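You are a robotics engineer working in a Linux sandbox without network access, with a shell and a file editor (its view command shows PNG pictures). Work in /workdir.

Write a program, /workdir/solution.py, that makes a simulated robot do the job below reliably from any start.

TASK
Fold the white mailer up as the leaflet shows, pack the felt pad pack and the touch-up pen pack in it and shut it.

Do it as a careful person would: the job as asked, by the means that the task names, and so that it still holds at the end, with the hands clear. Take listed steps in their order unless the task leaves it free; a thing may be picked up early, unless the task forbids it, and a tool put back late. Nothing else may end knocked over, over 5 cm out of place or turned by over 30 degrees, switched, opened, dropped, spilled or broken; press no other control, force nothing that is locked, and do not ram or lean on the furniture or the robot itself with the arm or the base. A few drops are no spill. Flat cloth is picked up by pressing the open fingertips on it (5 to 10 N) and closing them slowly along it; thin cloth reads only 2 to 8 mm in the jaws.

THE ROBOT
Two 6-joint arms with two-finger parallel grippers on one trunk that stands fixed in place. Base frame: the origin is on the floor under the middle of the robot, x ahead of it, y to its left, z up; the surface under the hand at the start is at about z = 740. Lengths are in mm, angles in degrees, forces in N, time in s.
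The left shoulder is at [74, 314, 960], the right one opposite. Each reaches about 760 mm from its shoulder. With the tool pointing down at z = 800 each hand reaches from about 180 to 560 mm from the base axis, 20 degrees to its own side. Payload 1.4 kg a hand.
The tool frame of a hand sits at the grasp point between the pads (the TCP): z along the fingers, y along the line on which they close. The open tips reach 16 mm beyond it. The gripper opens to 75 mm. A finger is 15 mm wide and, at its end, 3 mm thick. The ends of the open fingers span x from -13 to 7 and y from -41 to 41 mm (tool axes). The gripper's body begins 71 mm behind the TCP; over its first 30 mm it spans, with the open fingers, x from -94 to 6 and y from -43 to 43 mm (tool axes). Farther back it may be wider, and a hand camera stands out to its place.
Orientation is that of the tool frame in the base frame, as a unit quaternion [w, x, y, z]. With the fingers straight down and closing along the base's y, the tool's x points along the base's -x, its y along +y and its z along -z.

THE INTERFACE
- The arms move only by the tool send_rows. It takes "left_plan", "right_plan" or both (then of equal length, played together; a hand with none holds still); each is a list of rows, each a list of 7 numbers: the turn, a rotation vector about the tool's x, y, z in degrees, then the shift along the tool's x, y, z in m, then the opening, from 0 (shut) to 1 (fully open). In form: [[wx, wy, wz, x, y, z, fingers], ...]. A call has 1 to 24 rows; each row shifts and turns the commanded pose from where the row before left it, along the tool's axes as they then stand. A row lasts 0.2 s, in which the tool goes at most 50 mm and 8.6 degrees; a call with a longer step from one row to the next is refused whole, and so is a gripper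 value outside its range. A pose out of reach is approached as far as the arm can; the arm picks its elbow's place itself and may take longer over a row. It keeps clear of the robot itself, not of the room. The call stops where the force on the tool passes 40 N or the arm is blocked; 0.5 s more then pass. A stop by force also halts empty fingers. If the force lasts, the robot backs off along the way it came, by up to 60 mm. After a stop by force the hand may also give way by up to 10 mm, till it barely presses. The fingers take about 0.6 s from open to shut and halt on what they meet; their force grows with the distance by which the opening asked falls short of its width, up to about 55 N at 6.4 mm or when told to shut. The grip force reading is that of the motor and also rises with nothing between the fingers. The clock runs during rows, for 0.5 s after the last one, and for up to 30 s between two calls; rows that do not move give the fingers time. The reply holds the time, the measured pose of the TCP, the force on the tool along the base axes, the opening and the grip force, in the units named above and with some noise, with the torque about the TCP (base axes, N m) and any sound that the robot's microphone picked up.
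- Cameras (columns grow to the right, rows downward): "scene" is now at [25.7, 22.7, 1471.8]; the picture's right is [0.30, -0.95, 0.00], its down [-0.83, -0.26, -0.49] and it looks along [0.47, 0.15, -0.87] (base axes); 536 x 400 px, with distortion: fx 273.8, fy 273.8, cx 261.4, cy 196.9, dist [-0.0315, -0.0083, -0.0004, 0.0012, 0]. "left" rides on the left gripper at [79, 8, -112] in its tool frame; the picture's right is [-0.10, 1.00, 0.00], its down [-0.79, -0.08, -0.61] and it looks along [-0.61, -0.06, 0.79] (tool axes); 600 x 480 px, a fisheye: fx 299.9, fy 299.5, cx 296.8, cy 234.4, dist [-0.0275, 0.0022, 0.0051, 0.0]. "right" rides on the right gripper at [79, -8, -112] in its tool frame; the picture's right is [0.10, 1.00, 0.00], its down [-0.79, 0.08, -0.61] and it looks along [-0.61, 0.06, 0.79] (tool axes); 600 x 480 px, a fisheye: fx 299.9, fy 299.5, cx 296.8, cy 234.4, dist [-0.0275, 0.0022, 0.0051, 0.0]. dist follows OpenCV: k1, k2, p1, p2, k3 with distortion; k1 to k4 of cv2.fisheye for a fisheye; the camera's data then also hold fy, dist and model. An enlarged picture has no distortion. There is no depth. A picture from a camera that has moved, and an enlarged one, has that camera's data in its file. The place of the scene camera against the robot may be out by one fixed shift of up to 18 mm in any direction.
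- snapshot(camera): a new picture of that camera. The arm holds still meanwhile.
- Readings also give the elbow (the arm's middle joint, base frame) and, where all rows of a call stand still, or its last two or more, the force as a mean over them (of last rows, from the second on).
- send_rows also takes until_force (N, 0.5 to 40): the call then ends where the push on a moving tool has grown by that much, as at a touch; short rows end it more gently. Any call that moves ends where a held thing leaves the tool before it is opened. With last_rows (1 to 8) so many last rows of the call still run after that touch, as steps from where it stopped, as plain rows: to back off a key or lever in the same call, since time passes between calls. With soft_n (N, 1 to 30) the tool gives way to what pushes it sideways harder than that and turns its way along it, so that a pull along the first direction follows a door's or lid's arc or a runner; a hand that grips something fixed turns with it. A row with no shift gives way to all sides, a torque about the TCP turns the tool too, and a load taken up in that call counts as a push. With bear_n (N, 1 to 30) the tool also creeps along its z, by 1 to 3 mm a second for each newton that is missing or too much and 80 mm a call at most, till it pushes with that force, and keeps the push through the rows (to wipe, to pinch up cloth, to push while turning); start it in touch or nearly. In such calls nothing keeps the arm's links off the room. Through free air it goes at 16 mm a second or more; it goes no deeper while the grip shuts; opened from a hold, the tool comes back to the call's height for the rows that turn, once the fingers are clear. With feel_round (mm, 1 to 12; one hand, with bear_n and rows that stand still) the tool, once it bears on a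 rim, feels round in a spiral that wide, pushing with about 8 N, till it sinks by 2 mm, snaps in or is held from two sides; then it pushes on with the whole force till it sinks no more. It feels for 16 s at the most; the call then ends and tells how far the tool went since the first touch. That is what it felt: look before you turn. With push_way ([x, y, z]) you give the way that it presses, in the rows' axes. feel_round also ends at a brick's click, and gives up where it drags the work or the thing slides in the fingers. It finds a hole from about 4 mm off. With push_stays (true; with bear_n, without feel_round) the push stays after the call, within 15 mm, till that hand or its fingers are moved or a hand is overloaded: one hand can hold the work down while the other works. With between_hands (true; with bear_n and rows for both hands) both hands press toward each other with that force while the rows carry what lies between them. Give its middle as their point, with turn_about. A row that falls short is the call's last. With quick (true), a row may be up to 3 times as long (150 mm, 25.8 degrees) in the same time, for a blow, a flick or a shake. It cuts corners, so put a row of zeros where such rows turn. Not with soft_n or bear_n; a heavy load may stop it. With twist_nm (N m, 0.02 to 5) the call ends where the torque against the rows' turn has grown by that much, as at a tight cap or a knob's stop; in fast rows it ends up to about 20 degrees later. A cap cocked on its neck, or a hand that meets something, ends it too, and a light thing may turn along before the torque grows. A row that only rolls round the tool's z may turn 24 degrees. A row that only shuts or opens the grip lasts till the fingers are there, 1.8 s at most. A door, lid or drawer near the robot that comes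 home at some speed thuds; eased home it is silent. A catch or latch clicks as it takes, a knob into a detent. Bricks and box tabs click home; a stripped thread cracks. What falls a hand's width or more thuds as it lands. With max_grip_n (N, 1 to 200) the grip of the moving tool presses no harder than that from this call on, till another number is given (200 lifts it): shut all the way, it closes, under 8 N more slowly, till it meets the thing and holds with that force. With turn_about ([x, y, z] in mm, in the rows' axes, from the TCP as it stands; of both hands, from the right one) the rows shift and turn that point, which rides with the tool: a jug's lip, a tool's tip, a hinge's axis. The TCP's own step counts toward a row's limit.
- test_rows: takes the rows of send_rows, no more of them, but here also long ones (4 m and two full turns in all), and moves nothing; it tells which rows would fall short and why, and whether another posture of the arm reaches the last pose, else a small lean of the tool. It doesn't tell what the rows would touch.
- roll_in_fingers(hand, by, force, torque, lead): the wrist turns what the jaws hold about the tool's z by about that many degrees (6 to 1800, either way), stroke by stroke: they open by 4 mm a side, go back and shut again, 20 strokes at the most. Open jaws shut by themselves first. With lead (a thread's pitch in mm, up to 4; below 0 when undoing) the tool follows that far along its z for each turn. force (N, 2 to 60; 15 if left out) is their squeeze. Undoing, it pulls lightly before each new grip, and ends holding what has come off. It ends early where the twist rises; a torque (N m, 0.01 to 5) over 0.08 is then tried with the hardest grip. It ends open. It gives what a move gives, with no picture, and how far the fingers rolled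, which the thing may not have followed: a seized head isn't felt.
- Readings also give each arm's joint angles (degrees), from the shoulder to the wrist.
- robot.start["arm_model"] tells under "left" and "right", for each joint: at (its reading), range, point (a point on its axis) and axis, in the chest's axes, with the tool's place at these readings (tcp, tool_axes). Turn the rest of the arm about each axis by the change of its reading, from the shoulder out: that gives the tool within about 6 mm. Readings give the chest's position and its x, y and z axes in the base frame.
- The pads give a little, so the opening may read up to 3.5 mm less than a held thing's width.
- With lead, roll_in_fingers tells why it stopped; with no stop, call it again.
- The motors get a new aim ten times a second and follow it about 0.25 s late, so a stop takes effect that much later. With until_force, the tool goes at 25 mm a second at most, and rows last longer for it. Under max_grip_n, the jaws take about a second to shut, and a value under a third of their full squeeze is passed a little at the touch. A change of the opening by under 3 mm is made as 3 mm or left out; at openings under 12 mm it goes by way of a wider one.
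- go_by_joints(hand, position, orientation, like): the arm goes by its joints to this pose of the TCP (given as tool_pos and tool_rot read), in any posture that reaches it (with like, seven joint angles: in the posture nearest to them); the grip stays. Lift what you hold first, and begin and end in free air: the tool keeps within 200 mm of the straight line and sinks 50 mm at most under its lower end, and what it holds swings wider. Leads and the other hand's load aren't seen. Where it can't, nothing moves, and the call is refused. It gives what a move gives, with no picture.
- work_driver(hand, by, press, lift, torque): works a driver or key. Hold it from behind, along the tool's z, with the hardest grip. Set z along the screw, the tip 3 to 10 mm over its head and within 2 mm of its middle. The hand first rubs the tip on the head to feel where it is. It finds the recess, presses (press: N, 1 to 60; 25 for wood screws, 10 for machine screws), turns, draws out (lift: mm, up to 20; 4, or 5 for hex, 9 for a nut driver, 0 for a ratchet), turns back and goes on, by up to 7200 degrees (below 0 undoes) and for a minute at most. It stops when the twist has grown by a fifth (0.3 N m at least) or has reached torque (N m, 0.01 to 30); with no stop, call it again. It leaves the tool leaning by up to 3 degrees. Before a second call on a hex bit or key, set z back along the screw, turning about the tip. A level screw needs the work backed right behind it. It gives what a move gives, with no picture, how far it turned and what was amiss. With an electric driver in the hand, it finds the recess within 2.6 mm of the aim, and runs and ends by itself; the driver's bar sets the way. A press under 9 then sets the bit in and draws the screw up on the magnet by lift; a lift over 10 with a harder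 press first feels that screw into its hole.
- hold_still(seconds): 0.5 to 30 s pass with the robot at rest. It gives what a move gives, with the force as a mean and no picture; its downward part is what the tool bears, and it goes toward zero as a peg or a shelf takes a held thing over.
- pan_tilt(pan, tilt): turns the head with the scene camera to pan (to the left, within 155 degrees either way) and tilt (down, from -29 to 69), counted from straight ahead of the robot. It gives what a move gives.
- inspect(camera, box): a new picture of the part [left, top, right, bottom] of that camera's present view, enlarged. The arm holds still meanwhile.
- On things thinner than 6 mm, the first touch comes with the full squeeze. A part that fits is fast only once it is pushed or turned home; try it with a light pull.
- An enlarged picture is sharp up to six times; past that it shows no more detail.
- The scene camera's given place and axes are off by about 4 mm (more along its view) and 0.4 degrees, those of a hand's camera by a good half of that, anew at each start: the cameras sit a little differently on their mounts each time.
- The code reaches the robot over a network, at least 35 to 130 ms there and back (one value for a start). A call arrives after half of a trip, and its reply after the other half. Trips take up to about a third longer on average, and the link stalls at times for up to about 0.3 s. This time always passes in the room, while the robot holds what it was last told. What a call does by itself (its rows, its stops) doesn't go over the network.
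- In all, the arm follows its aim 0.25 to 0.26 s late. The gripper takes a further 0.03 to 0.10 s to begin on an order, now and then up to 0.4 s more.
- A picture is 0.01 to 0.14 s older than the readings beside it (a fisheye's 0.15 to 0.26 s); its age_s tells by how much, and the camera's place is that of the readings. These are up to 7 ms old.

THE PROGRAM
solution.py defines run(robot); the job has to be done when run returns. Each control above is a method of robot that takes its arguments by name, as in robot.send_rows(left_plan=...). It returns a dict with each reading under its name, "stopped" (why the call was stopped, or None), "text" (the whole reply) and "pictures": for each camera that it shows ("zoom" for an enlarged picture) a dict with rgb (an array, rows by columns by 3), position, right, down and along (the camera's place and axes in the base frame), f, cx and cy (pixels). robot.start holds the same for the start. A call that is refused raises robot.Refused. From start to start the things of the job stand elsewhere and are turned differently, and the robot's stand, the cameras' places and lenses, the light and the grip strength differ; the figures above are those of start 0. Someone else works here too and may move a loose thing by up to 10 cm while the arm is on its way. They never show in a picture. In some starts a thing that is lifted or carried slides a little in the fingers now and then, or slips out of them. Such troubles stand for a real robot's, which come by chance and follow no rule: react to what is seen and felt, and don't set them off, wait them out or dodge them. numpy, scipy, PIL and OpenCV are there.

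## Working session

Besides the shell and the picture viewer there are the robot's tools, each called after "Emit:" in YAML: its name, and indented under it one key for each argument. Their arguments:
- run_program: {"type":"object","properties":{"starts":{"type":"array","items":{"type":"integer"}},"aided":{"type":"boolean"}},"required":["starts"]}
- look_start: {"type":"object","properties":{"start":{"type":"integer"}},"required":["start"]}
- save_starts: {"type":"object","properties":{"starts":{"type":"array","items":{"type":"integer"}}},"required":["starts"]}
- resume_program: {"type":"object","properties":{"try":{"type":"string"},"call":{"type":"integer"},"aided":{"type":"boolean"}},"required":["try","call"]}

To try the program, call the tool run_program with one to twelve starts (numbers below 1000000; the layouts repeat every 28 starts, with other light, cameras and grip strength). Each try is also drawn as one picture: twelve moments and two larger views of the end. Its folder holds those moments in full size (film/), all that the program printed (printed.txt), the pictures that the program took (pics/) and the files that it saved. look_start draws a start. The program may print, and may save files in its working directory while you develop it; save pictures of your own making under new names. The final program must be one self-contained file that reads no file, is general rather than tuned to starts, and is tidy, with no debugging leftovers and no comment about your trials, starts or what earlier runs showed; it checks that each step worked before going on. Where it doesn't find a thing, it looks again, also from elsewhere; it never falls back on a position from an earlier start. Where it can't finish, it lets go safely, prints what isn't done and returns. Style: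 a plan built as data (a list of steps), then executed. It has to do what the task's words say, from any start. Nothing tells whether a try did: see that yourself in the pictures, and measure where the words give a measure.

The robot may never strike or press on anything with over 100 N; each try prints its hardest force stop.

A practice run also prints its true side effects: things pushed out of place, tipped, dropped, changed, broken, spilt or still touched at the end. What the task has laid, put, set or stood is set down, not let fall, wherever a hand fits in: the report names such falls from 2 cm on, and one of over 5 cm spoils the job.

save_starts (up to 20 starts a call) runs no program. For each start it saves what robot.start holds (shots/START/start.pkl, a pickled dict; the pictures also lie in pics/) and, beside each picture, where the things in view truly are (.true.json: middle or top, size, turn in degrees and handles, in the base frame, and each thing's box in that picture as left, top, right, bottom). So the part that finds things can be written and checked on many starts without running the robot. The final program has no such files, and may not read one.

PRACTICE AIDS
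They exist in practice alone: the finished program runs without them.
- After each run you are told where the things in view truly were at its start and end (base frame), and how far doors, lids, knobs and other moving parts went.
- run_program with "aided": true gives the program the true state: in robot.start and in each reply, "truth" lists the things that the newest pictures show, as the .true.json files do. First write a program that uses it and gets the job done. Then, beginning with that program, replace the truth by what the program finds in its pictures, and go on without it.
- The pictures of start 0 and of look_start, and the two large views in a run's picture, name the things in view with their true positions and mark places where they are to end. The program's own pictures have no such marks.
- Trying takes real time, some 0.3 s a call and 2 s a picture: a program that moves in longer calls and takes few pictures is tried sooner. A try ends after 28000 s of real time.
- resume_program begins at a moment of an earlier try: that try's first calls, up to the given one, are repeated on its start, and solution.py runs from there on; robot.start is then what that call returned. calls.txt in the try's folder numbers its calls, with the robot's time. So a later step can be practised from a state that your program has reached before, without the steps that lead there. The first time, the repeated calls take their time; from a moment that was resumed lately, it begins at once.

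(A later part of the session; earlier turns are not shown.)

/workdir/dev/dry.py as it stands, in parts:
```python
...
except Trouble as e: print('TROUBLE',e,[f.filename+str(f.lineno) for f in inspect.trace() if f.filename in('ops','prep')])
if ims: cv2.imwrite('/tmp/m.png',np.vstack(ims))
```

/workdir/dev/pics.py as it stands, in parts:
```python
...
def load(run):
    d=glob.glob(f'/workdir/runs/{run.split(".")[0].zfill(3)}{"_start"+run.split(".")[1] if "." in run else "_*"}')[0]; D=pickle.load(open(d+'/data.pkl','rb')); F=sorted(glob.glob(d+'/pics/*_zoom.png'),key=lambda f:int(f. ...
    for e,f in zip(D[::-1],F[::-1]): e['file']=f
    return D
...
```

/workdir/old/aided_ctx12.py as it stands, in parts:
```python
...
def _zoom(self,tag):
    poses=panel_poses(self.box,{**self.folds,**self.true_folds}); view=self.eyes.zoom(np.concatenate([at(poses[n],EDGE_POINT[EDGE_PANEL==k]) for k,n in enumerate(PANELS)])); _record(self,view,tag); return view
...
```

Emit:
run_program:
  starts: [14,15,16,17]

```text
start 14: the program ran to its end; ended at 1447 s after 587 calls; force stops 0; side effects: none; picture: runs/107_start14/film.png
truly, at the start (base frame, mm): white mailer middle [464.0, 106.0, 741.0], turned -68.0 degrees; felt pad pack middle [418.0, -116.0, 748.0], turned -1.0 degrees; white mailer inside top [468.0, 107.0, 743.0], turned -68.0 degrees; touch-up pen pack middle [597.0, 374.0, 748.0], turned -51.0 degrees; white mailer left inner wall middle [395.0, 278.0, 741.0], turned to -0.0 degrees (shut 90.0, open 0.0); mailer leaflet middle [676.0, -366.0, 873.0], turned -97.0 degrees; white mailer left wall top middle [406.0, 249.0, 741.0], turned to -0.0 degrees (shut 90.0, open 0.0); white mailer left outer wall middle [418.0, 219.0, 741.0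], turned to -0.0 degrees (shut 90.0, open 0.0); white mailer left front ear middle [349.0, 180.0, 741.0], turned to -0.0 degrees (shut 90.0, open 0.0)
truly, at the end (base frame, mm): white mailer middle [456.0, 16.0, 741.0], turned -88.0 degrees; touch-up pen pack middle [443.0, 14.0, 751.0], turned -88.0 degrees; white mailer left wall top middle [452.0, 107.0, 800.0], turned to 81.6 degrees (shut 90.0, open 0.0); white mailer left front ear middle [423.0, 105.0, 769.0], turned to 89.4 degrees (shut 90.0, open 0.0); white mailer left outer wall middle [452.0, 110.0, 771.0], turned to 89.6 degrees (shut 90.0, open 0.0); white mailer left inner wall middle [453.0, 103.0, 772.0], turned to 97.7 degrees (shut 90.0, open 0.0); white mailer left lid wing middle [454.0, 96.0, 776.0], turned to 96.3 degrees (shut 90.0, open 0.0); white mailer right front ear middle [431.0, -75.0, 769.0], turned to 89.4 degrees (shut 90.0, open 0.0); white mailer right wall top middle [460.0, -74.0, 800.0], turned to 81.8 degrees (shut 90.0, open 0.0); mailer leaflet middle [676.0, -366.0, 873.0], turned -97.0 degrees; white mailer right outer wall middle [460.0, -77.0, 771.0], turned to 89.6 degrees (shut 90.0, open 0.0); white mailer right inner wall middle [460.0, -70.0, 772.0], turned to 97.5 degrees (shut 90.0, open 0.0); white mailer right lid wing middle [461.0, -63.0, 776.0], turned to 96.9 degrees (shut 90.0, open 0.0)
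truly, parts that move: white mailer left inner wall turns from 90 (shut) to 0 (open) degrees: -0 at the start, -0 to 110.2 on the way, 97.7 at the end; white mailer left wall top turns from 90 (shut) to 0 (open) degrees: -0 at the start, -0.1 to 98.6 on the way, 81.6 at the end; white mailer left outer wall turns from 90 (shut) to 0 (open) degrees: -0 at the start, -0 to 90.5 on the way, 89.6 at the end; white mailer left front ear turns from 90 (shut) to 0 (open) degrees: -0 at the start, -27.9 to 172 on the way, 89.4 at the end; white mailer left back ear turns from 90 (shut) to 0 (open) degrees: 0 at the start, -28 to 170.3 on the way, 89.5 at the end; white mailer left lid wing turns from 90 (shut) to 0 (open) degrees: 0 at the start, -16.4 to 164.3 on the way, 96.3 at the end; white mailer front wall turns from 90 (shut) to 0 (open) degrees: 0 at the start, 0 to 146.7 on the way, 89.3 at the end; white mailer right front ear turns from 90 (shut) to 0 (open) degrees: -0 at the start, -27.9 to 172 on the way, 89.4 at the end
The mailer is folded, packed and shut.

start 15: the program ran to its end; ended at 1485 s after 594 calls; force stops 0; side effects: none; picture: runs/107_start15/film.png
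truly, at the start (base frame, mm): white mailer middle [522.0, -14.0, 741.0], turned 138.0 degrees; felt pad pack middle [466.0, -430.0, 748.0], turned -85.0 degrees; white mailer inside top [520.0, -17.0, 743.0], turned 138.0 degrees; touch-up pen pack middle [565.0, 219.0, 748.0], turned -56.0 degrees; white mailer tuck flap middle [365.0, -188.0, 741.0], turned to -0.0 degrees (shut 90.0, open 0.0); white mailer right lid wing middle [339.0, -63.0, 741.0], turned to 0.0 degrees (shut 90.0, open 0.0); white mailer lid middle [415.0, -132.0, 741.0], turned to -0.0 degrees (shut 90.0, open 0.0); white mailer right back ear middle [386.0, 3.0, 741.0], turned to 0.0 degrees (shut 90.0, open 0.0); white mailer back wall middle [468.0, -74.0, 741.0], turned to -0.0 degrees (shut 90.0, open 0.0); white mailer left lid wing middle [491.0, -202.0, 741.0], turned to 0.0 degrees (shut 90.0, open 0.0); white mailer left back ear middle [552.0, -148.0, 741.0], turned to 0.0 degrees (shut 90.0, open 0.0); white mailer right outer wall middle [432.0, 68.0, 741.0], turned to -0.0 degrees (shut 90.0, open 0.0); white mailer right wall top middle [408.0, 90.0, 741.0], turned to -0.0 degrees (shut 90.0, open 0.0); white mailer right inner wall middle [384.0, 111.0, 741.0], turned to -0.0 degrees (shut 90.0, open 0.0); white mailer left outer wall middle [613.0, -97.0, 741.0], turned to -0.0 degrees (shut 90.0, open 0.0); white mailer right front ear middle [492.0, 120.0, 741.0], turned to -0.0 degrees (shut 90.0, open 0.0)
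truly, at the end (base frame, mm): white mailer middle [452.0, 10.0, 741.0], turned -86.0 degrees; touch-up pen pack middle [435.0, 2.0, 751.0], turned -87.0 degrees; white mailer left wall top middle [446.0, 100.0, 800.0], turned to 81.1 degrees (shut 90.0, open 0.0); white mailer left front ear middle [416.0, 98.0, 769.0], turned to 89.4 degrees (shut 90.0, open 0.0); white mailer left outer wall middle [446.0, 104.0, 771.0], turned to 89.6 degrees (shut 90.0, open 0.0); white mailer left inner wall middle [446.0, 96.0, 772.0], turned to 98.1 degrees (shut 90.0, open 0.0); white mailer left lid wing middle [447.0, 90.0, 776.0], turned to 94.7 degrees (shut 90.0, open 0.0); mailer leaflet middle [675.0, -409.0, 873.0], turned -95.0 degrees; white mailer right wall top middle [457.0, -80.0, 800.0], turned to 89.4 degrees (shut 90.0, open 0.0); white mailer right outer wall middle [458.0, -83.0, 771.0], turned to 89.5 degrees (shut 90.0, open 0.0); white mailer right inner wall middle [457.0, -76.0, 771.0], turned to 89.9 degrees (shut 90.0, open 0.0); white mailer right lid wing middle [458.0, -72.0, 776.0], turned to 88.9 degrees (shut 90.0, open 0.0)
truly, parts that move: white mailer tuck flap turns from 90 (shut) to 0 (open) degrees: -0 at the start, -0 to 163.6 on the way, 88.1 at the end; white mailer right lid wing turns from 90 (shut) to 0 (open) degrees: 0 at the start, 0 to 145.3 on the way, 88.9 at the end; white mailer lid turns from 90 (shut) to 0 (open) degrees: -0 at the start, -3.7 to 91.5 on the way, 91.4 at the end; white mailer right back ear turns from 90 (shut) to 0 (open) degrees: 0 at the start, -27.1 to 172 on the way, 89.4 at the end; white mailer back wall turns from 90 (shut) to 0 (open) degrees: -0 at the start, -0 to 147.4 on the way, 91.2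 at the end; white mailer left lid wing turns from 90 (shut) to 0 (open) degrees: 0 at the start, -14.5 to 161.8 on the way, 94.7 at the end; white mailer left back ear turns from 90 (shut) to 0 (open) degrees: 0 at the start, -27.1 to 168.9 on the way, 89.4 at the end; white mailer right outer wall turns from 90 (shut) to 0 (open) degrees: -0 at the start, -1.6 to 90.6 on the way, 89.5 at the end
The mailer is folded, packed and shut.

start 16: the program ran to its end; ended at 1264 s after 520 calls; force stops 0; side effects: none; picture: runs/107_start16/film.png
truly, at the start (base frame, mm): white mailer middle [320.0, 5.0, 741.0], turned -100.0 degrees; felt pad pack middle [406.0, -222.0, 748.0], turned 125.0 degrees; white mailer inside top [324.0, 5.0, 743.0], turned -100.0 degrees; touch-up pen pack middle [314.0, 294.0, 748.0], turned 91.0 degrees; white mailer right outer wall middle [298.0, -115.0, 741.0], turned to -0.0 degrees (shut 90.0, open 0.0); white mailer left outer wall middle [342.0, 126.0, 741.0], turned to -0.0 degrees (shut 90.0, open 0.0); white mailer left front ear middle [262.0, 130.0, 741.0], turned to -0.0 degrees (shut 90.0, open 0.0); white mailer left wall top middle [347.0, 158.0, 741.0], turned to -0.0 degrees (shut 90.0, open 0.0); white mailer right wall top middle [293.0, -147.0, 741.0], turned to -0.0 degrees (shut 90.0, open 0.0); white mailer right back ear middle [378.0, -119.0, 741.0], turned to 0.0 degrees (shut 90.0, open 0.0); white mailer left inner wall middle [353.0, 189.0, 741.0], turned to -0.0 degrees (shut 90.0, open 0.0); white mailer right inner wall middle [287.0, -178.0, 741.0], turned to -0.0 degrees (shut 90.0, open 0.0); white mailer right front ear middle [222.0, -91.0, 741.0], turned to -0.0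 degrees (shut 90.0, open 0.0); white mailer left back ear middle [418.0, 102.0, 741.0], turned to 0.0 degrees (shut 90.0, open 0.0); white mailer back wall middle [399.0, -9.0, 741.0], turned to -0.0 degrees (shut 90.0, open 0.0); white mailer front wall middle [241.0, 20.0, 741.0], turned to 0.0 degrees (shut 90.0, open 0.0)
truly, at the end (base frame, mm): white mailer middle [462.0, 26.0, 741.0], turned -90.0 degrees; touch-up pen pack middle [447.0, 29.0, 751.0], turned -91.0 degrees; mailer leaflet middle [632.0, -372.0, 873.0], turned -92.0 degrees; white mailer left front ear middle [432.0, 116.0, 769.0], turned to 89.4 degrees (shut 90.0, open 0.0); white mailer left wall top middle [461.0, 116.0, 800.0], turned to 82.6 degrees (shut 90.0, open 0.0); white mailer left outer wall middle [461.0, 120.0, 771.0], turned to 89.6 degrees (shut 90.0, open 0.0); white mailer left inner wall middle [461.0, 113.0, 772.0], turned to 96.6 degrees (shut 90.0, open 0.0); white mailer left lid wing middle [463.0, 107.0, 776.0], turned to 92.2 degrees (shut 90.0, open 0.0); white mailer right front ear middle [434.0, -64.0, 769.0], turned to 89.4 degrees (shut 90.0, open 0.0); white mailer right wall top middle [463.0, -64.0, 800.0], turned to 82.7 degrees (shut 90.0, open 0.0); white mailer right outer wall middle [463.0, -67.0, 771.0], turned to 89.6 degrees (shut 90.0, open 0.0); white mailer right inner wall middle [463.0, -60.0, 772.0], turned to 96.5 degrees (shut 90.0, open 0.0)
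truly, parts that move: white mailer right outer wall turns from 90 (shut) to 0 (open) degrees: -0 at the start, -0.1 to 90.6 on the way, 89.6 at the end; white mailer left outer wall turns from 90 (shut) to 0 (open) degrees: -0 at the start, -0 to 90.4 on the way, 89.6 at the end; white mailer left front ear turns from 90 (shut) to 0 (open) degrees: -0 at the start, -27.9 to 171.9 on the way, 89.4 at the end; white mailer left wall top turns from 90 (shut) to 0 (open) degrees: -0 at the start, -0 to 98.7 on the way, 82.6 at the end; white mailer right wall top turns from 90 (shut) to 0 (open) degrees: -0 at the start, -0.4 to 98.6 on the way, 82.7 at the end; white mailer right back ear turns from 90 (shut) to 0 (open) degrees: 0 at the start, -26.6 to 172 on the way, 89.4 at the end; white mailer left inner wall turns from 90 (shut) to 0 (open) degrees: -0 at the start, -0 to 110.5 on the way, 96.6 at the end; white mailer right inner wall turns from 90 (shut) to 0 (open) degrees: -0 at the start, -1.1 to 109.3 on the way, 96.5 at the end
slide the mailer between the hands: the left arm finds no free way
The mailer is folded, packed and shut.

start 17: the program ran to its end; ended at 1200 s after 505 calls; force stops 0; side effects: none; picture: runs/107_start17/film.png
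truly, at the start (base frame, mm): white mailer middle [492.0, -17.0, 741.0], turned 151.0 degrees; felt pad pack middle [384.0, -369.0, 748.0], turned -1.0 degrees; white mailer inside top [490.0, -20.0, 743.0], turned 151.0 degrees; touch-up pen pack middle [471.0, 269.0, 748.0], turned -135.0 degrees; white mailer right lid wing middle [324.0, -106.0, 741.0], turned to 0.0 degrees (shut 90.0, open 0.0); white mailer tuck flap middle [377.0, -221.0, 741.0], turned to -0.0 degrees (shut 90.0, open 0.0); white mailer lid middle [414.0, -156.0, 741.0], turned to -0.0 degrees (shut 90.0, open 0.0); white mailer right back ear middle [355.0, -31.0, 741.0], turned to 0.0 degrees (shut 90.0, open 0.0); white mailer back wall middle [452.0, -87.0, 741.0], turned to -0.0 degrees (shut 90.0, open 0.0); white mailer left lid wing middle [504.0, -206.0, 741.0], turned to 0.0 degrees (shut 90.0, open 0.0); white mailer right outer wall middle [385.0, 43.0, 741.0], turned to -0.0 degrees (shut 90.0, open 0.0); white mailer right wall top middle [357.0, 59.0, 741.0], turned to -0.0 degrees (shut 90.0, open 0.0); white mailer right inner wall middle [329.0, 74.0, 741.0], turned to -0.0 degrees (shut 90.0, open 0.0); white mailer left back ear middle [551.0, -141.0, 741.0], turned to 0.0 degrees (shut 90.0, open 0.0); white mailer right front ear middle [432.0, 107.0, 741.0], turned to -0.0 degrees (shut 90.0, open 0.0); white mailer left outer wall middle [599.0, -77.0, 741.0], turned to -0.0 degrees (shut 90.0, open 0.0)
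truly, at the end (base frame, mm): white mailer middle [442.0, 19.0, 741.0], turned -89.0 degrees; touch-up pen pack middle [428.0, 20.0, 751.0], turned 91.0 degrees; white mailer left wall top middle [440.0, 109.0, 800.0], turned to 80.8 degrees (shut 90.0, open 0.0); white mailer left front ear middle [410.0, 108.0, 769.0], turned to 89.4 degrees (shut 90.0, open 0.0); white mailer left outer wall middle [440.0, 112.0, 771.0], turned to 89.6 degrees (shut 90.0, open 0.0); white mailer left inner wall middle [440.0, 105.0, 772.0], turned to 98.4 degrees (shut 90.0, open 0.0); white mailer left lid wing middle [441.0, 98.0, 776.0], turned to 96.9 degrees (shut 90.0, open 0.0); white mailer right front ear middle [414.0, -72.0, 769.0], turned to 89.4 degrees (shut 90.0, open 0.0); white mailer right wall top middle [443.0, -72.0, 800.0], turned to 83.0 degrees (shut 90.0, open 0.0); white mailer right outer wall middle [443.0, -75.0, 771.0], turned to 89.6 degrees (shut 90.0, open 0.0); white mailer right inner wall middle [443.0, -68.0, 772.0], turned to 96.3 degrees (shut 90.0, open 0.0); white mailer right lid wing middle [444.0, -61.0, 776.0], turned to 96.9 degrees (shut 90.0, open 0.0); mailer leaflet middle [689.0, -418.0, 873.0], turned -92.0 degrees
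truly, parts that move: white mailer right lid wing turns from 90 (shut) to 0 (open) degrees: 0 at the start, 0 to 166.8 on the way, 96.9 at the end; white mailer tuck flap turns from 90 (shut) to 0 (open) degrees: -0 at the start, -0 to 158.6 on the way, 88.3 at the end; white mailer lid turns from 90 (shut) to 0 (open) degrees: -0 at the start, -4.5 to 91.4 on the way, 91.3 at the end; white mailer right back ear turns from 90 (shut) to 0 (open) degrees: 0 at the start, -24 to 172 on the way, 89.4 at the end; white mailer back wall turns from 90 (shut) to 0 (open) degrees: -0 at the start, -0 to 146.4 on the way, 91.2 at the end; white mailer left lid wing turns from 90 (shut) to 0 (open) degrees: 0 at the start, -15.3 to 165.5 on the way, 96.9 at the end; white mailer right outer wall turns from 90 (shut) to 0 (open) degrees: -0 at the start, -0.3 to 90.6 on the way, 89.6 at the end; white mailer right wall top turns from 90 (shut) to 0 (open) degrees: -0 at the start, -0.4 to 98 on the way, 83 at the end
The mailer is folded, packed and shut.
```

```bash
cd /workdir; cmp solution.py old/final_a.py && echo same; ls runs/107_start14 runs/107_start14/film; for s in 14 15 16 17; do ls runs/107_start$s/pics | tail -2; done
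```

```text
same
runs/107_start14:
calls.txt
film
film.png
pics
printed.txt
solution.py

runs/107_start14/film:
00_0s.png
01_41s.png
02_78s.png
03_139s.png
04_204s.png
05_358s.png
06_446s.png
07_645s.png
08_854s.png
09_1173s.png
10_1289s.png
11_1447s.png
641_zoom.json
641_zoom.png
648_zoom.json
648_zoom.png
572_zoom.json
572_zoom.png
560_zoom.json
560_zoom.png
```

View /workdir/runs/107_start14/film.png

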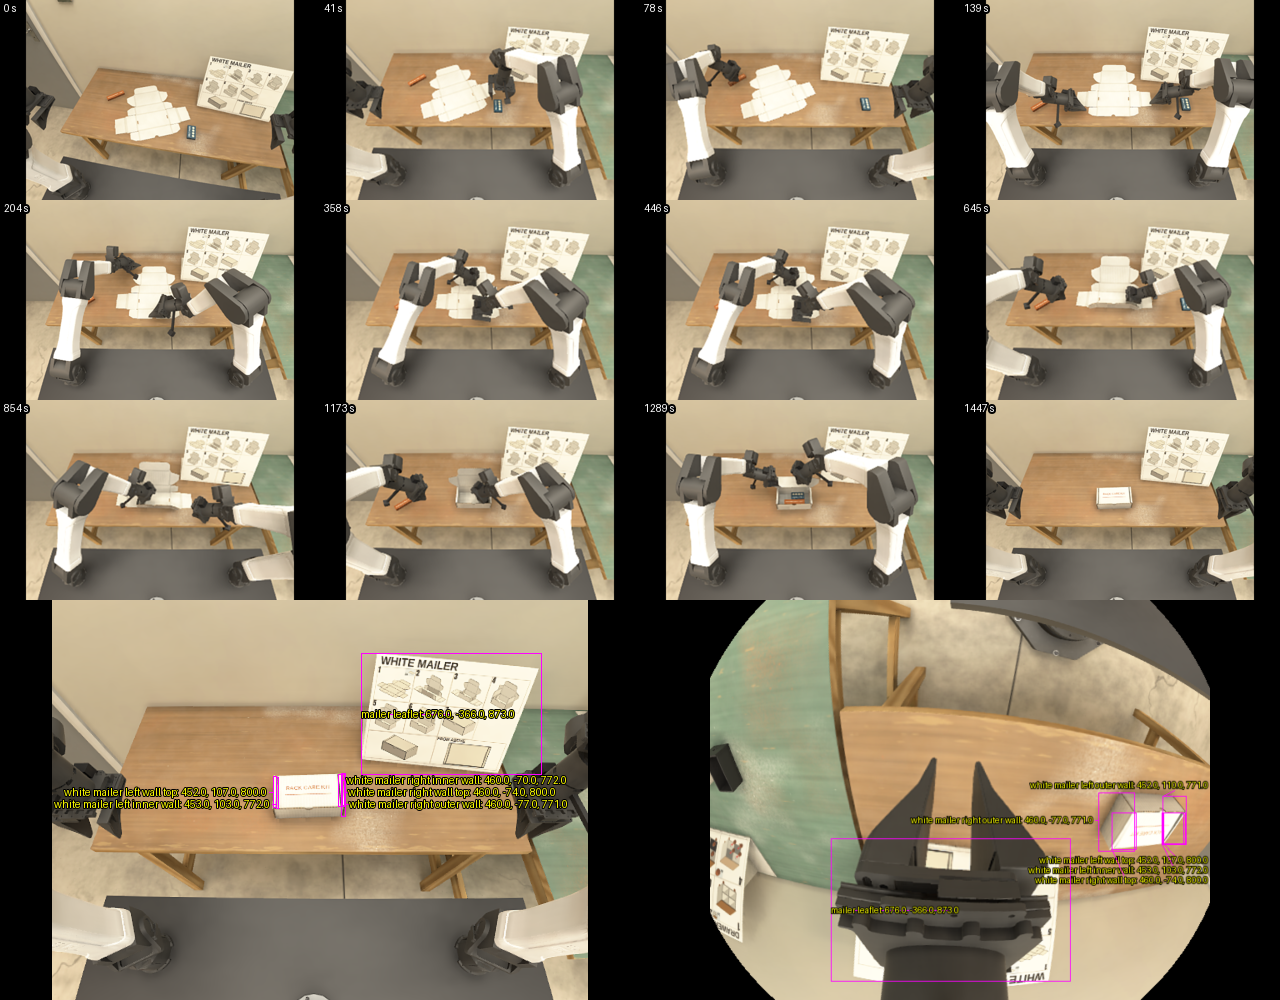

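```bash
cd /workdir; cat > fin/ends.py <<'E'
"""ends.py run: for each try the packed tray and the last close-up"""
import sys,glob,cv2,numpy as np,re
cols=[]
for d in sorted(glob.glob(f'/workdir/runs/{sys.argv[1]}_start*'),key=lambda d:int(d.split('start')[-1])):
    z=sorted(glob.glob(d+'/pics/*_zoom.png'),key=lambda f:int(re.search(r'(\d+)_zoom',f).group(1)))
    def score(f):
        im=cv2.imread(f).astype(float); b,g,r=np.moveaxis(im,-1,0); h,w=b.shape; m=np.zeros((h,w),bool); m[h//5:-h//8,w//4:-w//4]=1
        return min(((r>1.75*g)&(r>90)&m).sum(),((b>1.1*r)&(g>1.1*r)&m).sum())
    best=max(z[-22:],key=score)
    ims=[cv2.resize(cv2.imread(f),(320,240),interpolation=cv2.INTER_AREA) for f in(best,z[-1])]
    cv2.putText(ims[0],d.split('_')[-1],(4,16),0,.55,(0,0,255),2); cols.append(np.vstack(ims))
while len(cols)>4 and len(cols)%4: cols.append(cols[0]*0)
cv2.imwrite('/tmp/m.png',np.vstack([np.hstack(cols[i:i+4]) for i in range(0,len(cols),4)]))
E
python fin/ends.py 107; head -3 runs/107_start16/calls.txt | cut -c1-200
```

```text
1 4.9 s send_rows
2 6.0 s pan_tilt
3 6.0 s snapshot
```

View /tmp/m.png

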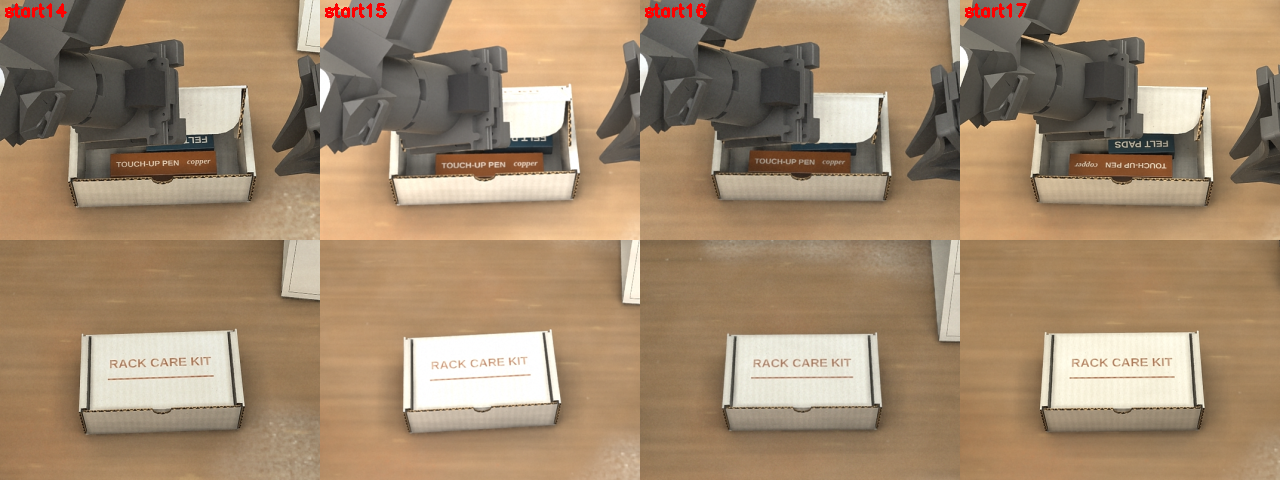

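Emit:
run_program:
  starts: [18,19,20,21,22,23]

```text
start 18: the program ran to its end; ended at 243 s after 143 calls; force stops 0; side effects: none; picture: runs/108_start18/film.png
truly, at the start (base frame, mm): white mailer middle [557.0, 145.0, 741.0], turned 127.0 degrees; felt pad pack middle [430.0, -202.0, 748.0], turned 133.0 degrees; white mailer inside top [553.0, 142.0, 743.0], turned 127.0 degrees; touch-up pen pack middle [663.0, 418.0, 748.0], turned -54.0 degrees; white mailer tuck flap middle [370.0, 2.0, 741.0], turned to -0.0 degrees (shut 90.0, open 0.0); white mailer lid middle [430.0, 48.0, 741.0], turned to -0.0 degrees (shut 90.0, open 0.0); white mailer right lid wing middle [367.0, 130.0, 741.0], turned to 0.0 degrees (shut 90.0, open 0.0); white mailer left lid wing middle [492.0, -34.0, 741.0], turned to 0.0 degrees (shut 90.0, open 0.0); white mailer back wall middle [493.0, 96.0, 741.0], turned to -0.0 degrees (shut 90.0, open 0.0); white mailer right back ear middle [425.0, 186.0, 741.0], turned to 0.0 degrees (shut 90.0, open 0.0); white mailer left back ear middle [562.0, 8.0, 741.0], turned to 0.0 degrees (shut 90.0, open 0.0); white mailer right inner wall middle [443.0, 293.0, 741.0], turned to -0.0 degrees (shut 90.0, open 0.0); white mailer right wall top middle [462.0, 268.0, 741.0], turned to -0.0 degrees (shut 90.0, open 0.0); white mailer right outer wall middle [482.0, 242.0, 741.0], turned to -0.0 degrees (shut 90.0, open 0.0); white mailer left outer wall middle [631.0, 48.0, 741.0], turned to -0.0 degrees (shut 90.0, open 0.0); white mailer left wall top middle [651.0, 22.0, 741.0], turned to -0.0 degrees (shut 90.0, open 0.0)
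truly, at the end (base frame, mm): white mailer middle [557.0, 145.0, 741.0], turned 127.0 degrees; felt pad pack middle [455.0, -302.0, 748.0], turned 131.0 degrees; white mailer inside top [553.0, 142.0, 743.0], turned 127.0 degrees; touch-up pen pack middle [462.0, 465.0, 748.0], turned -55.0 degrees; white mailer right inner wall middle [443.0, 293.0, 741.0], turned to -0.0 degrees (shut 90.0, open 0.0); white mailer right wall top middle [462.0, 268.0, 741.0], turned to -0.0 degrees (shut 90.0, open 0.0); white mailer right back ear middle [425.0, 186.0, 741.0], turned to 0.0 degrees (shut 90.0, open 0.0); white mailer right outer wall middle [482.0, 242.0, 741.0], turned to -0.0 degrees (shut 90.0, open 0.0); white mailer right lid wing middle [367.0, 130.0, 741.0], turned to 0.0 degrees (shut 90.0, open 0.0); white mailer right front ear middle [551.0, 282.0, 741.0], turned to -0.0 degrees (shut 90.0, open 0.0)
truly, parts that move: white mailer tuck flap turns from 90 (shut) to 0 (open) degrees: -0 at the start, -0 to -0 on the way, -0 at the end; white mailer lid turns from 90 (shut) to 0 (open) degrees: -0 at the start, -0 to -0 on the way, -0 at the end; white mailer right lid wing turns from 90 (shut) to 0 (open) degrees: 0 at the start, 0 to 0 on the way, 0 at the end; white mailer left lid wing turns from 90 (shut) to 0 (open) degrees: 0 at the start, 0 to 0 on the way, 0 at the end; white mailer back wall turns from 90 (shut) to 0 (open) degrees: -0 at the start, -0 to -0 on the way, -0 at the end; white mailer right back ear turns from 90 (shut) to 0 (open) degrees: 0 at the start, 0 to 0 on the way, 0 at the end; white mailer left back ear turns from 90 (shut) to 0 (open) degrees: 0 at the start, 0 to 0 on the way, 0 at the end; white mailer right inner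 wall turns from 90 (shut) to 0 (open) degrees: -0 at the start, -0 to -0 on the way, -0 at the end
Not done: lay the pen pack aside; slide the mailer between the hands; calibrate the arms there; raise the front wall; fold the front wall up; raise the back wall; fold the back wall up; bend the left wing back; bend the right wing back; fold the left front ear in; fold the left back ear in; fold the right front ear in; fold the right back ear in; square the front wall; square the back wall; lift the right flap; roll the right flap over; lift the left flap; roll the left flap over; pack the felt pad pack; pack the pen pack; fold the tuck in; fold the right wing in; fold the left wing in; shut the lid

start 19: the program ran to its end; ended at 1210 s after 489 calls; force stops 0; side effects: none; picture: runs/108_start19/film.png
truly, at the start (base frame, mm): white mailer middle [467.0, 68.0, 741.0], turned -117.0 degrees; felt pad pack middle [388.0, -381.0, 748.0], turned 126.0 degrees; white mailer inside top [471.0, 66.0, 743.0], turned -117.0 degrees; touch-up pen pack middle [432.0, 301.0, 748.0], turned -107.0 degrees; white mailer right inner wall middle [382.0, -98.0, 741.0], turned to -0.0 degrees (shut 90.0, open 0.0); white mailer right wall top middle [396.0, -70.0, 741.0], turned to -0.0 degrees (shut 90.0, open 0.0); white mailer left front ear middle [449.0, 204.0, 741.0], turned to -0.0 degrees (shut 90.0, open 0.0); white mailer front wall middle [396.0, 105.0, 741.0], turned to 0.0 degrees (shut 90.0, open 0.0); white mailer right outer wall middle [411.0, -41.0, 741.0], turned to -0.0 degrees (shut 90.0, open 0.0); white mailer right front ear middle [346.0, 4.0, 741.0], turned to -0.0 degrees (shut 90.0, open 0.0); white mailer right back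 ear middle [486.0, -68.0, 741.0], turned to 0.0 degrees (shut 90.0, open 0.0); white mailer left outer wall middle [524.0, 177.0, 741.0], turned to -0.0 degrees (shut 90.0, open 0.0); white mailer left wall top middle [538.0, 206.0, 741.0], turned to -0.0 degrees (shut 90.0, open 0.0); white mailer left inner wall middle [553.0, 234.0, 741.0], turned to -0.0 degrees (shut 90.0, open 0.0); white mailer right lid wing middle [562.0, -97.0, 741.0], turned to 0.0 degrees (shut 90.0, open 0.0); white mailer left back ear middle [589.0, 132.0, 741.0], turned to 0.0 degrees (shut 90.0, open 0.0)
truly, at the end (base frame, mm): white mailer middle [453.0, 13.0, 741.0], turned -85.0 degrees; touch-up pen pack middle [437.0, 8.0, 751.0], turned 92.0 degrees; white mailer left wall top middle [446.0, 102.0, 800.0], turned to 80.5 degrees (shut 90.0, open 0.0); white mailer left front ear middle [416.0, 100.0, 769.0], turned to 89.4 degrees (shut 90.0, open 0.0); white mailer left outer wall middle [445.0, 106.0, 771.0], turned to 89.6 degrees (shut 90.0, open 0.0); white mailer left inner wall middle [446.0, 99.0, 772.0], turned to 98.7 degrees (shut 90.0, open 0.0); white mailer left lid wing middle [447.0, 92.0, 776.0], turned to 97.0 degrees (shut 90.0, open 0.0); white mailer right wall top middle [460.0, -77.0, 800.0], turned to 80.9 degrees (shut 90.0, open 0.0); white mailer right outer wall middle [460.0, -81.0, 771.0], turned to 89.6 degrees (shut 90.0, open 0.0); white mailer right inner wall middle [460.0, -74.0, 772.0], turned to 98.3 degrees (shut 90.0, open 0.0)
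truly, parts that move: white mailer right inner wall turns from 90 (shut) to 0 (open) degrees: -0 at the start, -0.4 to 109.7 on the way, 98.3 at the end; white mailer right wall top turns from 90 (shut) to 0 (open) degrees: -0 at the start, -0.3 to 94.3 on the way, 80.9 at the end; white mailer left front ear turns from 90 (shut) to 0 (open) degrees: -0 at the start, -22.3 to 172 on the way, 89.4 at the end; white mailer front wall turns from 90 (shut) to 0 (open) degrees: 0 at the start, 0 to 144.3 on the way, 89.2 at the end; white mailer right outer wall turns from 90 (shut) to 0 (open) degrees: -0 at the start, -0.9 to 90.7 on the way, 89.6 at the end; white mailer right front ear turns from 90 (shut) to 0 (open) degrees: -0 at the start, -22.3 to 172 on the way, 89.4 at the end; white mailer right back ear turns from 90 (shut) to 0 (open) degrees: 0 at the start, -24.7 to 172 on the way, 89.4 at the end; white mailer left outer wall turns from 90 (shut) to 0 (open) degrees: -0 at the start, -0 to 90.4 on the way, 89.6 at the end
The mailer is folded, packed and shut.

start 20: the program ran to its end; ended at 1457 s after 667 calls; force stops 0; side effects: none; picture: runs/108_start20/film.png
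truly, at the start (base frame, mm): white mailer middle [528.0, 44.0, 741.0], turned 40.0 degrees; felt pad pack middle [432.0, -225.0, 748.0], turned 134.0 degrees; white mailer inside top [525.0, 47.0, 743.0], turned 40.0 degrees; touch-up pen pack middle [622.0, 403.0, 748.0], turned 130.0 degrees; white mailer tuck flap middle [378.0, 224.0, 741.0], turned to -0.0 degrees (shut 90.0, open 0.0); white mailer lid middle [426.0, 166.0, 741.0], turned to -0.0 degrees (shut 90.0, open 0.0); white mailer left lid wing middle [346.0, 101.0, 741.0], turned to 0.0 degrees (shut 90.0, open 0.0); white mailer right lid wing middle [505.0, 232.0, 741.0], turned to 0.0 degrees (shut 90.0, open 0.0); white mailer back wall middle [476.0, 106.0, 741.0], turned to -0.0 degrees (shut 90.0, open 0.0); white mailer left inner wall middle [384.0, -75.0, 741.0], turned to -0.0 degrees (shut 90.0, open 0.0); white mailer left back ear middle [391.0, 33.0, 741.0], turned to 0.0 degrees (shut 90.0, open 0.0); white mailer left wall top middle [408.0, -55.0, 741.0], turned to -0.0 degrees (shut 90.0, open 0.0); white mailer left outer wall middle [433.0, -35.0, 741.0], turned to -0.0 degrees (shut 90.0, open 0.0); white mailer right back ear middle [564.0, 176.0, 741.0], turned to 0.0 degrees (shut 90.0, open 0.0); white mailer left front ear middle [492.0, -89.0, 741.0], turned to -0.0 degrees (shut 90.0, open 0.0); white mailer right outer wall middle [622.0, 122.0, 741.0], turned to -0.0 degrees (shut 90.0, open 0.0)
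truly, at the end (base frame, mm): white mailer middle [480.0, 56.0, 741.0], turned -91.0 degrees; touch-up pen pack middle [465.0, 61.0, 751.0], turned 86.0 degrees; white mailer left front ear middle [453.0, 147.0, 769.0], turned to 89.4 degrees (shut 90.0, open 0.0); white mailer left wall top middle [482.0, 146.0, 800.0], turned to 81.8 degrees (shut 90.0, open 0.0); white mailer left outer wall middle [482.0, 150.0, 771.0], turned to 89.6 degrees (shut 90.0, open 0.0); white mailer left inner wall middle [482.0, 143.0, 772.0], turned to 97.5 degrees (shut 90.0, open 0.0); white mailer left lid wing middle [483.0, 134.0, 776.0], turned to 101.0 degrees (shut 90.0, open 0.0)
truly, parts that move: white mailer tuck flap turns from 90 (shut) to 0 (open) degrees: -0 at the start, -0 to 158.1 on the way, 88.1 at the end; white mailer lid turns from 90 (shut) to 0 (open) degrees: -0 at the start, -3.4 to 91.5 on the way, 91.5 at the end; white mailer left lid wing turns from 90 (shut) to 0 (open) degrees: 0 at the start, -15.7 to 172 on the way, 101 at the end; white mailer right lid wing turns from 90 (shut) to 0 (open) degrees: 0 at the start, 0 to 167.4 on the way, 98.4 at the end; white mailer back wall turns from 90 (shut) to 0 (open) degrees: -0 at the start, -0 to 146.1 on the way, 91.2 at the end; white mailer left inner wall turns from 90 (shut) to 0 (open) degrees: -0 at the start, -0 to 110.7 on the way, 97.5 at the end; white mailer left back ear turns from 90 (shut) to 0 (open) degrees: 0 at the start, -23.3 to 172 on the way, 89.4 at the end; white mailer left wall top turns from 90 (shut) to 0 (open) degrees: -0 at the start, -0 to 98.5 on the way, 81.8 at the end
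The mailer is folded, packed and shut.

start 21: the program ran to its end; ended at 1137 s after 445 calls; force stops 1, the hardest at 40 N; side effects: none; picture: runs/108_start21/film.png
truly, at the start (base frame, mm): white mailer middle [483.0, 26.0, 741.0], turned -57.0 degrees; felt pad pack middle [442.0, -244.0, 748.0], turned -95.0 degrees; white mailer inside top [486.0, 28.0, 743.0], turned -57.0 degrees; touch-up pen pack middle [494.0, 345.0, 748.0], turned -14.0 degrees; white mailer front wall middle [416.0, -18.0, 741.0], turned to 0.0 degrees (shut 90.0, open 0.0); white mailer right front ear middle [479.0, -111.0, 741.0], turned to -0.0 degrees (shut 90.0, open 0.0); white mailer left front ear middle [355.0, 77.0, 741.0], turned to -0.0 degrees (shut 90.0, open 0.0); white mailer left inner wall middle [381.0, 182.0, 741.0], turned to -0.0 degrees (shut 90.0, open 0.0); white mailer left wall top middle [398.0, 155.0, 741.0], turned to -0.0 degrees (shut 90.0, open 0.0); white mailer left outer wall middle [416.0, 128.0, 741.0], turned to -0.0 degrees (shut 90.0, open 0.0); white mailer right outer wall middle [550.0, -77.0, 741.0], turned to -0.0 degrees (shut 90.0, open 0.0); white mailer left back ear middle [488.0, 163.0, 741.0], turned to 0.0 degrees (shut 90.0, open 0.0); white mailer right wall top middle [568.0, -104.0, 741.0], turned to -0.0 degrees (shut 90.0, open 0.0); white mailer right inner wall middle [585.0, -130.0, 741.0], turned to -0.0 degrees (shut 90.0, open 0.0); white mailer back wall middle [551.0, 70.0, 741.0], turned to -0.0 degrees (shut 90.0, open 0.0); white mailer left lid wing middle [560.0, 200.0, 741.0], turned to 0.0 degrees (shut 90.0, open 0.0)
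truly, at the end (base frame, mm): white mailer middle [443.0, 31.0, 741.0], turned -90.0 degrees; felt pad pack middle [409.0, -377.0, 748.0], turned -94.0 degrees; white mailer inside top [447.0, 31.0, 743.0], turned -90.0 degrees; touch-up pen pack middle [406.0, 350.0, 748.0], turned -15.0 degrees; white mailer left inner wall middle [445.0, 217.0, 742.0], turned to 0.0 degrees (shut 90.0, open 0.0); white mailer left wall top middle [445.0, 186.0, 742.0], turned to 0.0 degrees (shut 90.0, open 0.0); white mailer left front ear middle [412.0, 121.0, 771.0], turned to 90.6 degrees (shut 90.0, open 0.0); white mailer left outer wall middle [444.0, 154.0, 742.0], turned to 0.3 degrees (shut 90.0, open 0.0); white mailer left lid wing middle [507.0, 134.0, 849.0], turned to 0.7 degrees (shut 90.0, open 0.0); white mailer right wall top middle [442.0, -98.0, 791.0], turned to 34.2 degrees (shut 90.0, open 0.0); white mailer left back ear middle [476.0, 120.0, 771.0], turned to 90.8 degrees (shut 90.0, open 0.0); white mailer right inner wall middle [442.0, -71.0, 804.0], turned to 74.3 degrees (shut 90.0, open 0.0); white mailer right outer wall middle [442.0, -80.0, 765.0], turned to 52.6 degrees (shut 90.0, open 0.0); white mailer right front ear middle [410.0, -59.0, 771.0], turned to 89.2 degrees (shut 90.0, open 0.0); white mailer right lid wing middle [506.0, -72.0, 849.0], turned to -1.2 degrees (shut 90.0, open 0.0); white mailer front wall middle [389.0, 32.0, 770.0], turned to 83.6 degrees (shut 90.0, open 0.0)
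truly, parts that move: white mailer front wall turns from 90 (shut) to 0 (open) degrees: 0 at the start, 0 to 146.7 on the way, 83.6 at the end; white mailer right front ear turns from 90 (shut) to 0 (open) degrees: -0 at the start, -27.9 to 172 on the way, 89.2 at the end; white mailer left front ear turns from 90 (shut) to 0 (open) degrees: -0 at the start, -27.9 to 170.2 on the way, 90.6 at the end; white mailer left inner wall turns from 90 (shut) to 0 (open) degrees: -0 at the start, -0 to -0 on the way, 0 at the end; white mailer left wall top turns from 90 (shut) to 0 (open) degrees: -0 at the start, -0 to -0 on the way, 0 at the end; white mailer left outer wall turns from 90 (shut) to 0 (open) degrees: -0 at the start, -0 to 0.7 on the way, 0.3 at the end; white mailer right outer wall turns from 90 (shut) to 0 (open) degrees: -0 at the start, -0.7 to 92 on the way, 52.6 at the end; white mailer left back ear turns from 90 (shut) to 0 (open) degrees: 0 at the start, -25 to 170.8 on the way, 90.8 at the end
roll the right flap over: stopped in row 5 (right hand): the force on the tool passed its limit at 40 N (the readings are from after the stop); the commanded pose is now the measured one
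Not done: roll the right flap over; lift the left flap; roll the left flap over; pack the felt pad pack; pack the pen pack; fold the tuck in; fold the right wing in; fold the left wing in; shut the lid

start 22: the program ran to its end; ended at 1246 s after 511 calls; force stops 0; side effects: none; picture: runs/108_start22/film.png
truly, at the start (base frame, mm): white mailer middle [418.0, 59.0, 741.0], turned -148.0 degrees; felt pad pack middle [377.0, -323.0, 748.0], turned -72.0 degrees; white mailer inside top [420.0, 56.0, 743.0], turned -148.0 degrees; touch-up pen pack middle [374.0, 270.0, 748.0], turned -19.0 degrees; white mailer right back ear middle [365.0, -68.0, 741.0], turned to 0.0 degrees (shut 90.0, open 0.0); white mailer front wall middle [375.0, 127.0, 741.0], turned to 0.0 degrees (shut 90.0, open 0.0); white mailer right inner wall middle [260.0, -40.0, 741.0], turned to -0.0 degrees (shut 90.0, open 0.0); white mailer right wall top middle [287.0, -23.0, 741.0], turned to -0.0 degrees (shut 90.0, open 0.0); white mailer right outer wall middle [314.0, -6.0, 741.0], turned to -0.0 degrees (shut 90.0, open 0.0); white mailer right lid wing middle [415.0, -131.0, 741.0], turned to 0.0 degrees (shut 90.0, open 0.0); white mailer left front ear middle [471.0, 186.0, 741.0], turned to -0.0 degrees (shut 90.0, open 0.0); white mailer right front ear middle [281.0, 67.0, 741.0], turned to -0.0 degrees (shut 90.0, open 0.0); white mailer back wall middle [461.0, -9.0, 741.0], turned to -0.0 degrees (shut 90.0, open 0.0); white mailer left outer wall middle [522.0, 124.0, 741.0], turned to -0.0 degrees (shut 90.0, open 0.0); white mailer lid middle [503.0, -76.0, 741.0], turned to -0.0 degrees (shut 90.0, open 0.0); white mailer left wall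 top middle [549.0, 141.0, 741.0], turned to -0.0 degrees (shut 90.0, open 0.0)
truly, at the end (base frame, mm): white mailer middle [442.0, 22.0, 741.0], turned -94.0 degrees; touch-up pen pack middle [427.0, 18.0, 751.0], turned -95.0 degrees; mailer leaflet middle [613.0, -414.0, 873.0], turned -95.0 degrees; white mailer left front ear middle [418.0, 113.0, 769.0], turned to 89.4 degrees (shut 90.0, open 0.0); white mailer left wall top middle [447.0, 112.0, 800.0], turned to 80.5 degrees (shut 90.0, open 0.0); white mailer left outer wall middle [448.0, 115.0, 771.0], turned to 89.6 degrees (shut 90.0, open 0.0); white mailer left inner wall middle [447.0, 108.0, 772.0], turned to 98.6 degrees (shut 90.0, open 0.0); white mailer left lid wing middle [448.0, 102.0, 776.0], turned to 95.1 degrees (shut 90.0, open 0.0); white mailer right wall top middle [436.0, -68.0, 800.0], turned to 81.0 degrees (shut 90.0, open 0.0); white mailer right front ear middle [407.0, -66.0, 769.0], turned to 89.4 degrees (shut 90.0, open 0.0); white mailer right outer wall middle [436.0, -72.0, 771.0], turned to 89.6 degrees (shut 90.0, open 0.0); white mailer right inner wall middle [436.0, -65.0, 772.0], turned to 98.2 degrees (shut 90.0, open 0.0); white mailer right lid wing middle [438.0, -57.0, 776.0], turned to 98.4 degrees (shut 90.0, open 0.0)
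truly, parts that move: white mailer right back ear turns from 90 (shut) to 0 (open) degrees: 0 at the start, -27.3 to 172 on the way, 89.4 at the end; white mailer front wall turns from 90 (shut) to 0 (open) degrees: 0 at the start, 0 to 145.7 on the way, 89.2 at the end; white mailer right inner wall turns from 90 (shut) to 0 (open) degrees: -0 at the start, -0 to 110.5 on the way, 98.2 at the end; white mailer right wall top turns from 90 (shut) to 0 (open) degrees: -0 at the start, -0.4 to 97.9 on the way, 81 at the end; white mailer right outer wall turns from 90 (shut) to 0 (open) degrees: -0 at the start, -0.1 to 90.6 on the way, 89.6 at the end; white mailer right lid wing turns from 90 (shut) to 0 (open) degrees: 0 at the start, 0 to 167.1 on the way, 98.4 at the end; white mailer left front ear turns from 90 (shut) to 0 (open) degrees: -0 at the start, -26.2 to 171.4 on the way, 89.4 at the end; white mailer right front ear turns from 90 (shut) to 0 (open) degrees: -0 at the start, -26.2 to 172 on the way, 89.4 at the end
The mailer is folded, packed and shut.

start 23: the program ran to its end; ended at 1325 s after 555 calls; force stops 0; side effects: none; picture: runs/108_start23/film.png
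truly, at the start (base frame, mm): white mailer middle [459.0, 16.0, 741.0], turned 54.0 degrees; felt pad pack middle [537.0, -256.0, 748.0], turned -166.0 degrees; white mailer inside top [456.0, 18.0, 743.0], turned 54.0 degrees; touch-up pen pack middle [506.0, 362.0, 748.0], turned 94.0 degrees; white mailer left inner wall middle [350.0, -135.0, 741.0], turned to 0.0 degrees (shut 90.0, open 0.0); white mailer right lid wing middle [391.0, 193.0, 741.0], turned to 0.0 degrees (shut 90.0, open 0.0); white mailer left wall top middle [369.0, -110.0, 741.0], turned to -0.0 degrees (shut 90.0, open 0.0); white mailer tuck flap middle [269.0, 153.0, 741.0], turned to -0.0 degrees (shut 90.0, open 0.0)
truly, at the end (base frame, mm): white mailer middle [431.0, 18.0, 741.0], turned -91.0 degrees; touch-up pen pack middle [417.0, 16.0, 751.0], turned -91.0 degrees; white mailer left front ear middle [402.0, 109.0, 769.0], turned to 89.5 degrees (shut 90.0, open 0.0); white mailer left wall top middle [432.0, 108.0, 800.0], turned to 80.2 degrees (shut 90.0, open 0.0); white mailer left outer wall middle [432.0, 112.0, 771.0], turned to 89.6 degrees (shut 90.0, open 0.0); white mailer left inner wall middle [432.0, 105.0, 772.0], turned to 99.0 degrees (shut 90.0, open 0.0); white mailer left lid wing middle [433.0, 97.0, 776.0], turned to 99.1 degrees (shut 90.0, open 0.0); white mailer right wall top middle [430.0, -72.0, 800.0], turned to 79.7 degrees (shut 90.0, open 0.0); white mailer right front ear middle [401.0, -72.0, 769.0], turned to 89.5 degrees (shut 90.0, open 0.0); white mailer right outer wall middle [430.0, -75.0, 771.0], turned to 89.6 degrees (shut 90.0, open 0.0); white mailer right inner wall middle [430.0, -68.0, 773.0], turned to 99.5 degrees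 (shut 90.0, open 0.0); white mailer right lid wing middle [431.0, -62.0, 776.0], turned to 95.6 degrees (shut 90.0, open 0.0)
truly, parts that move: white mailer left inner wall turns from 90 (shut) to 0 (open) degrees: 0 at the start, 0 to 110.3 on the way, 99 at the end; white mailer right lid wing turns from 90 (shut) to 0 (open) degrees: 0 at the start, 0 to 163.2 on the way, 95.6 at the end; white mailer left wall top turns from 90 (shut) to 0 (open) degrees: -0 at the start, -0 to 98.3 on the way, 80.2 at the end; white mailer tuck flap turns from 90 (shut) to 0 (open) degrees: -0 at the start, -0 to 159.8 on the way, 88.2 at the end; white mailer lid turns from 90 (shut) to 0 (open) degrees: -0 at the start, -2.6 to 91.5 on the way, 91.4 at the end; white mailer right back ear turns from 90 (shut) to 0 (open) degrees: 0 at the start, -28.6 to 172 on the way, 89.4 at the end; white mailer left front ear turns from 90 (shut) to 0 (open) degrees: -0 at the start, -21.2 to 172 on the way, 89.5 at the end; white mailer left outer wall turns from 90 (shut) to 0 (open) degrees: -0 at the start, -0 to 90.5 on the way, 89.6 at the end
pack the felt pad pack: the fingers missed the felt pad pack
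The mailer is folded, packed and shut.
```

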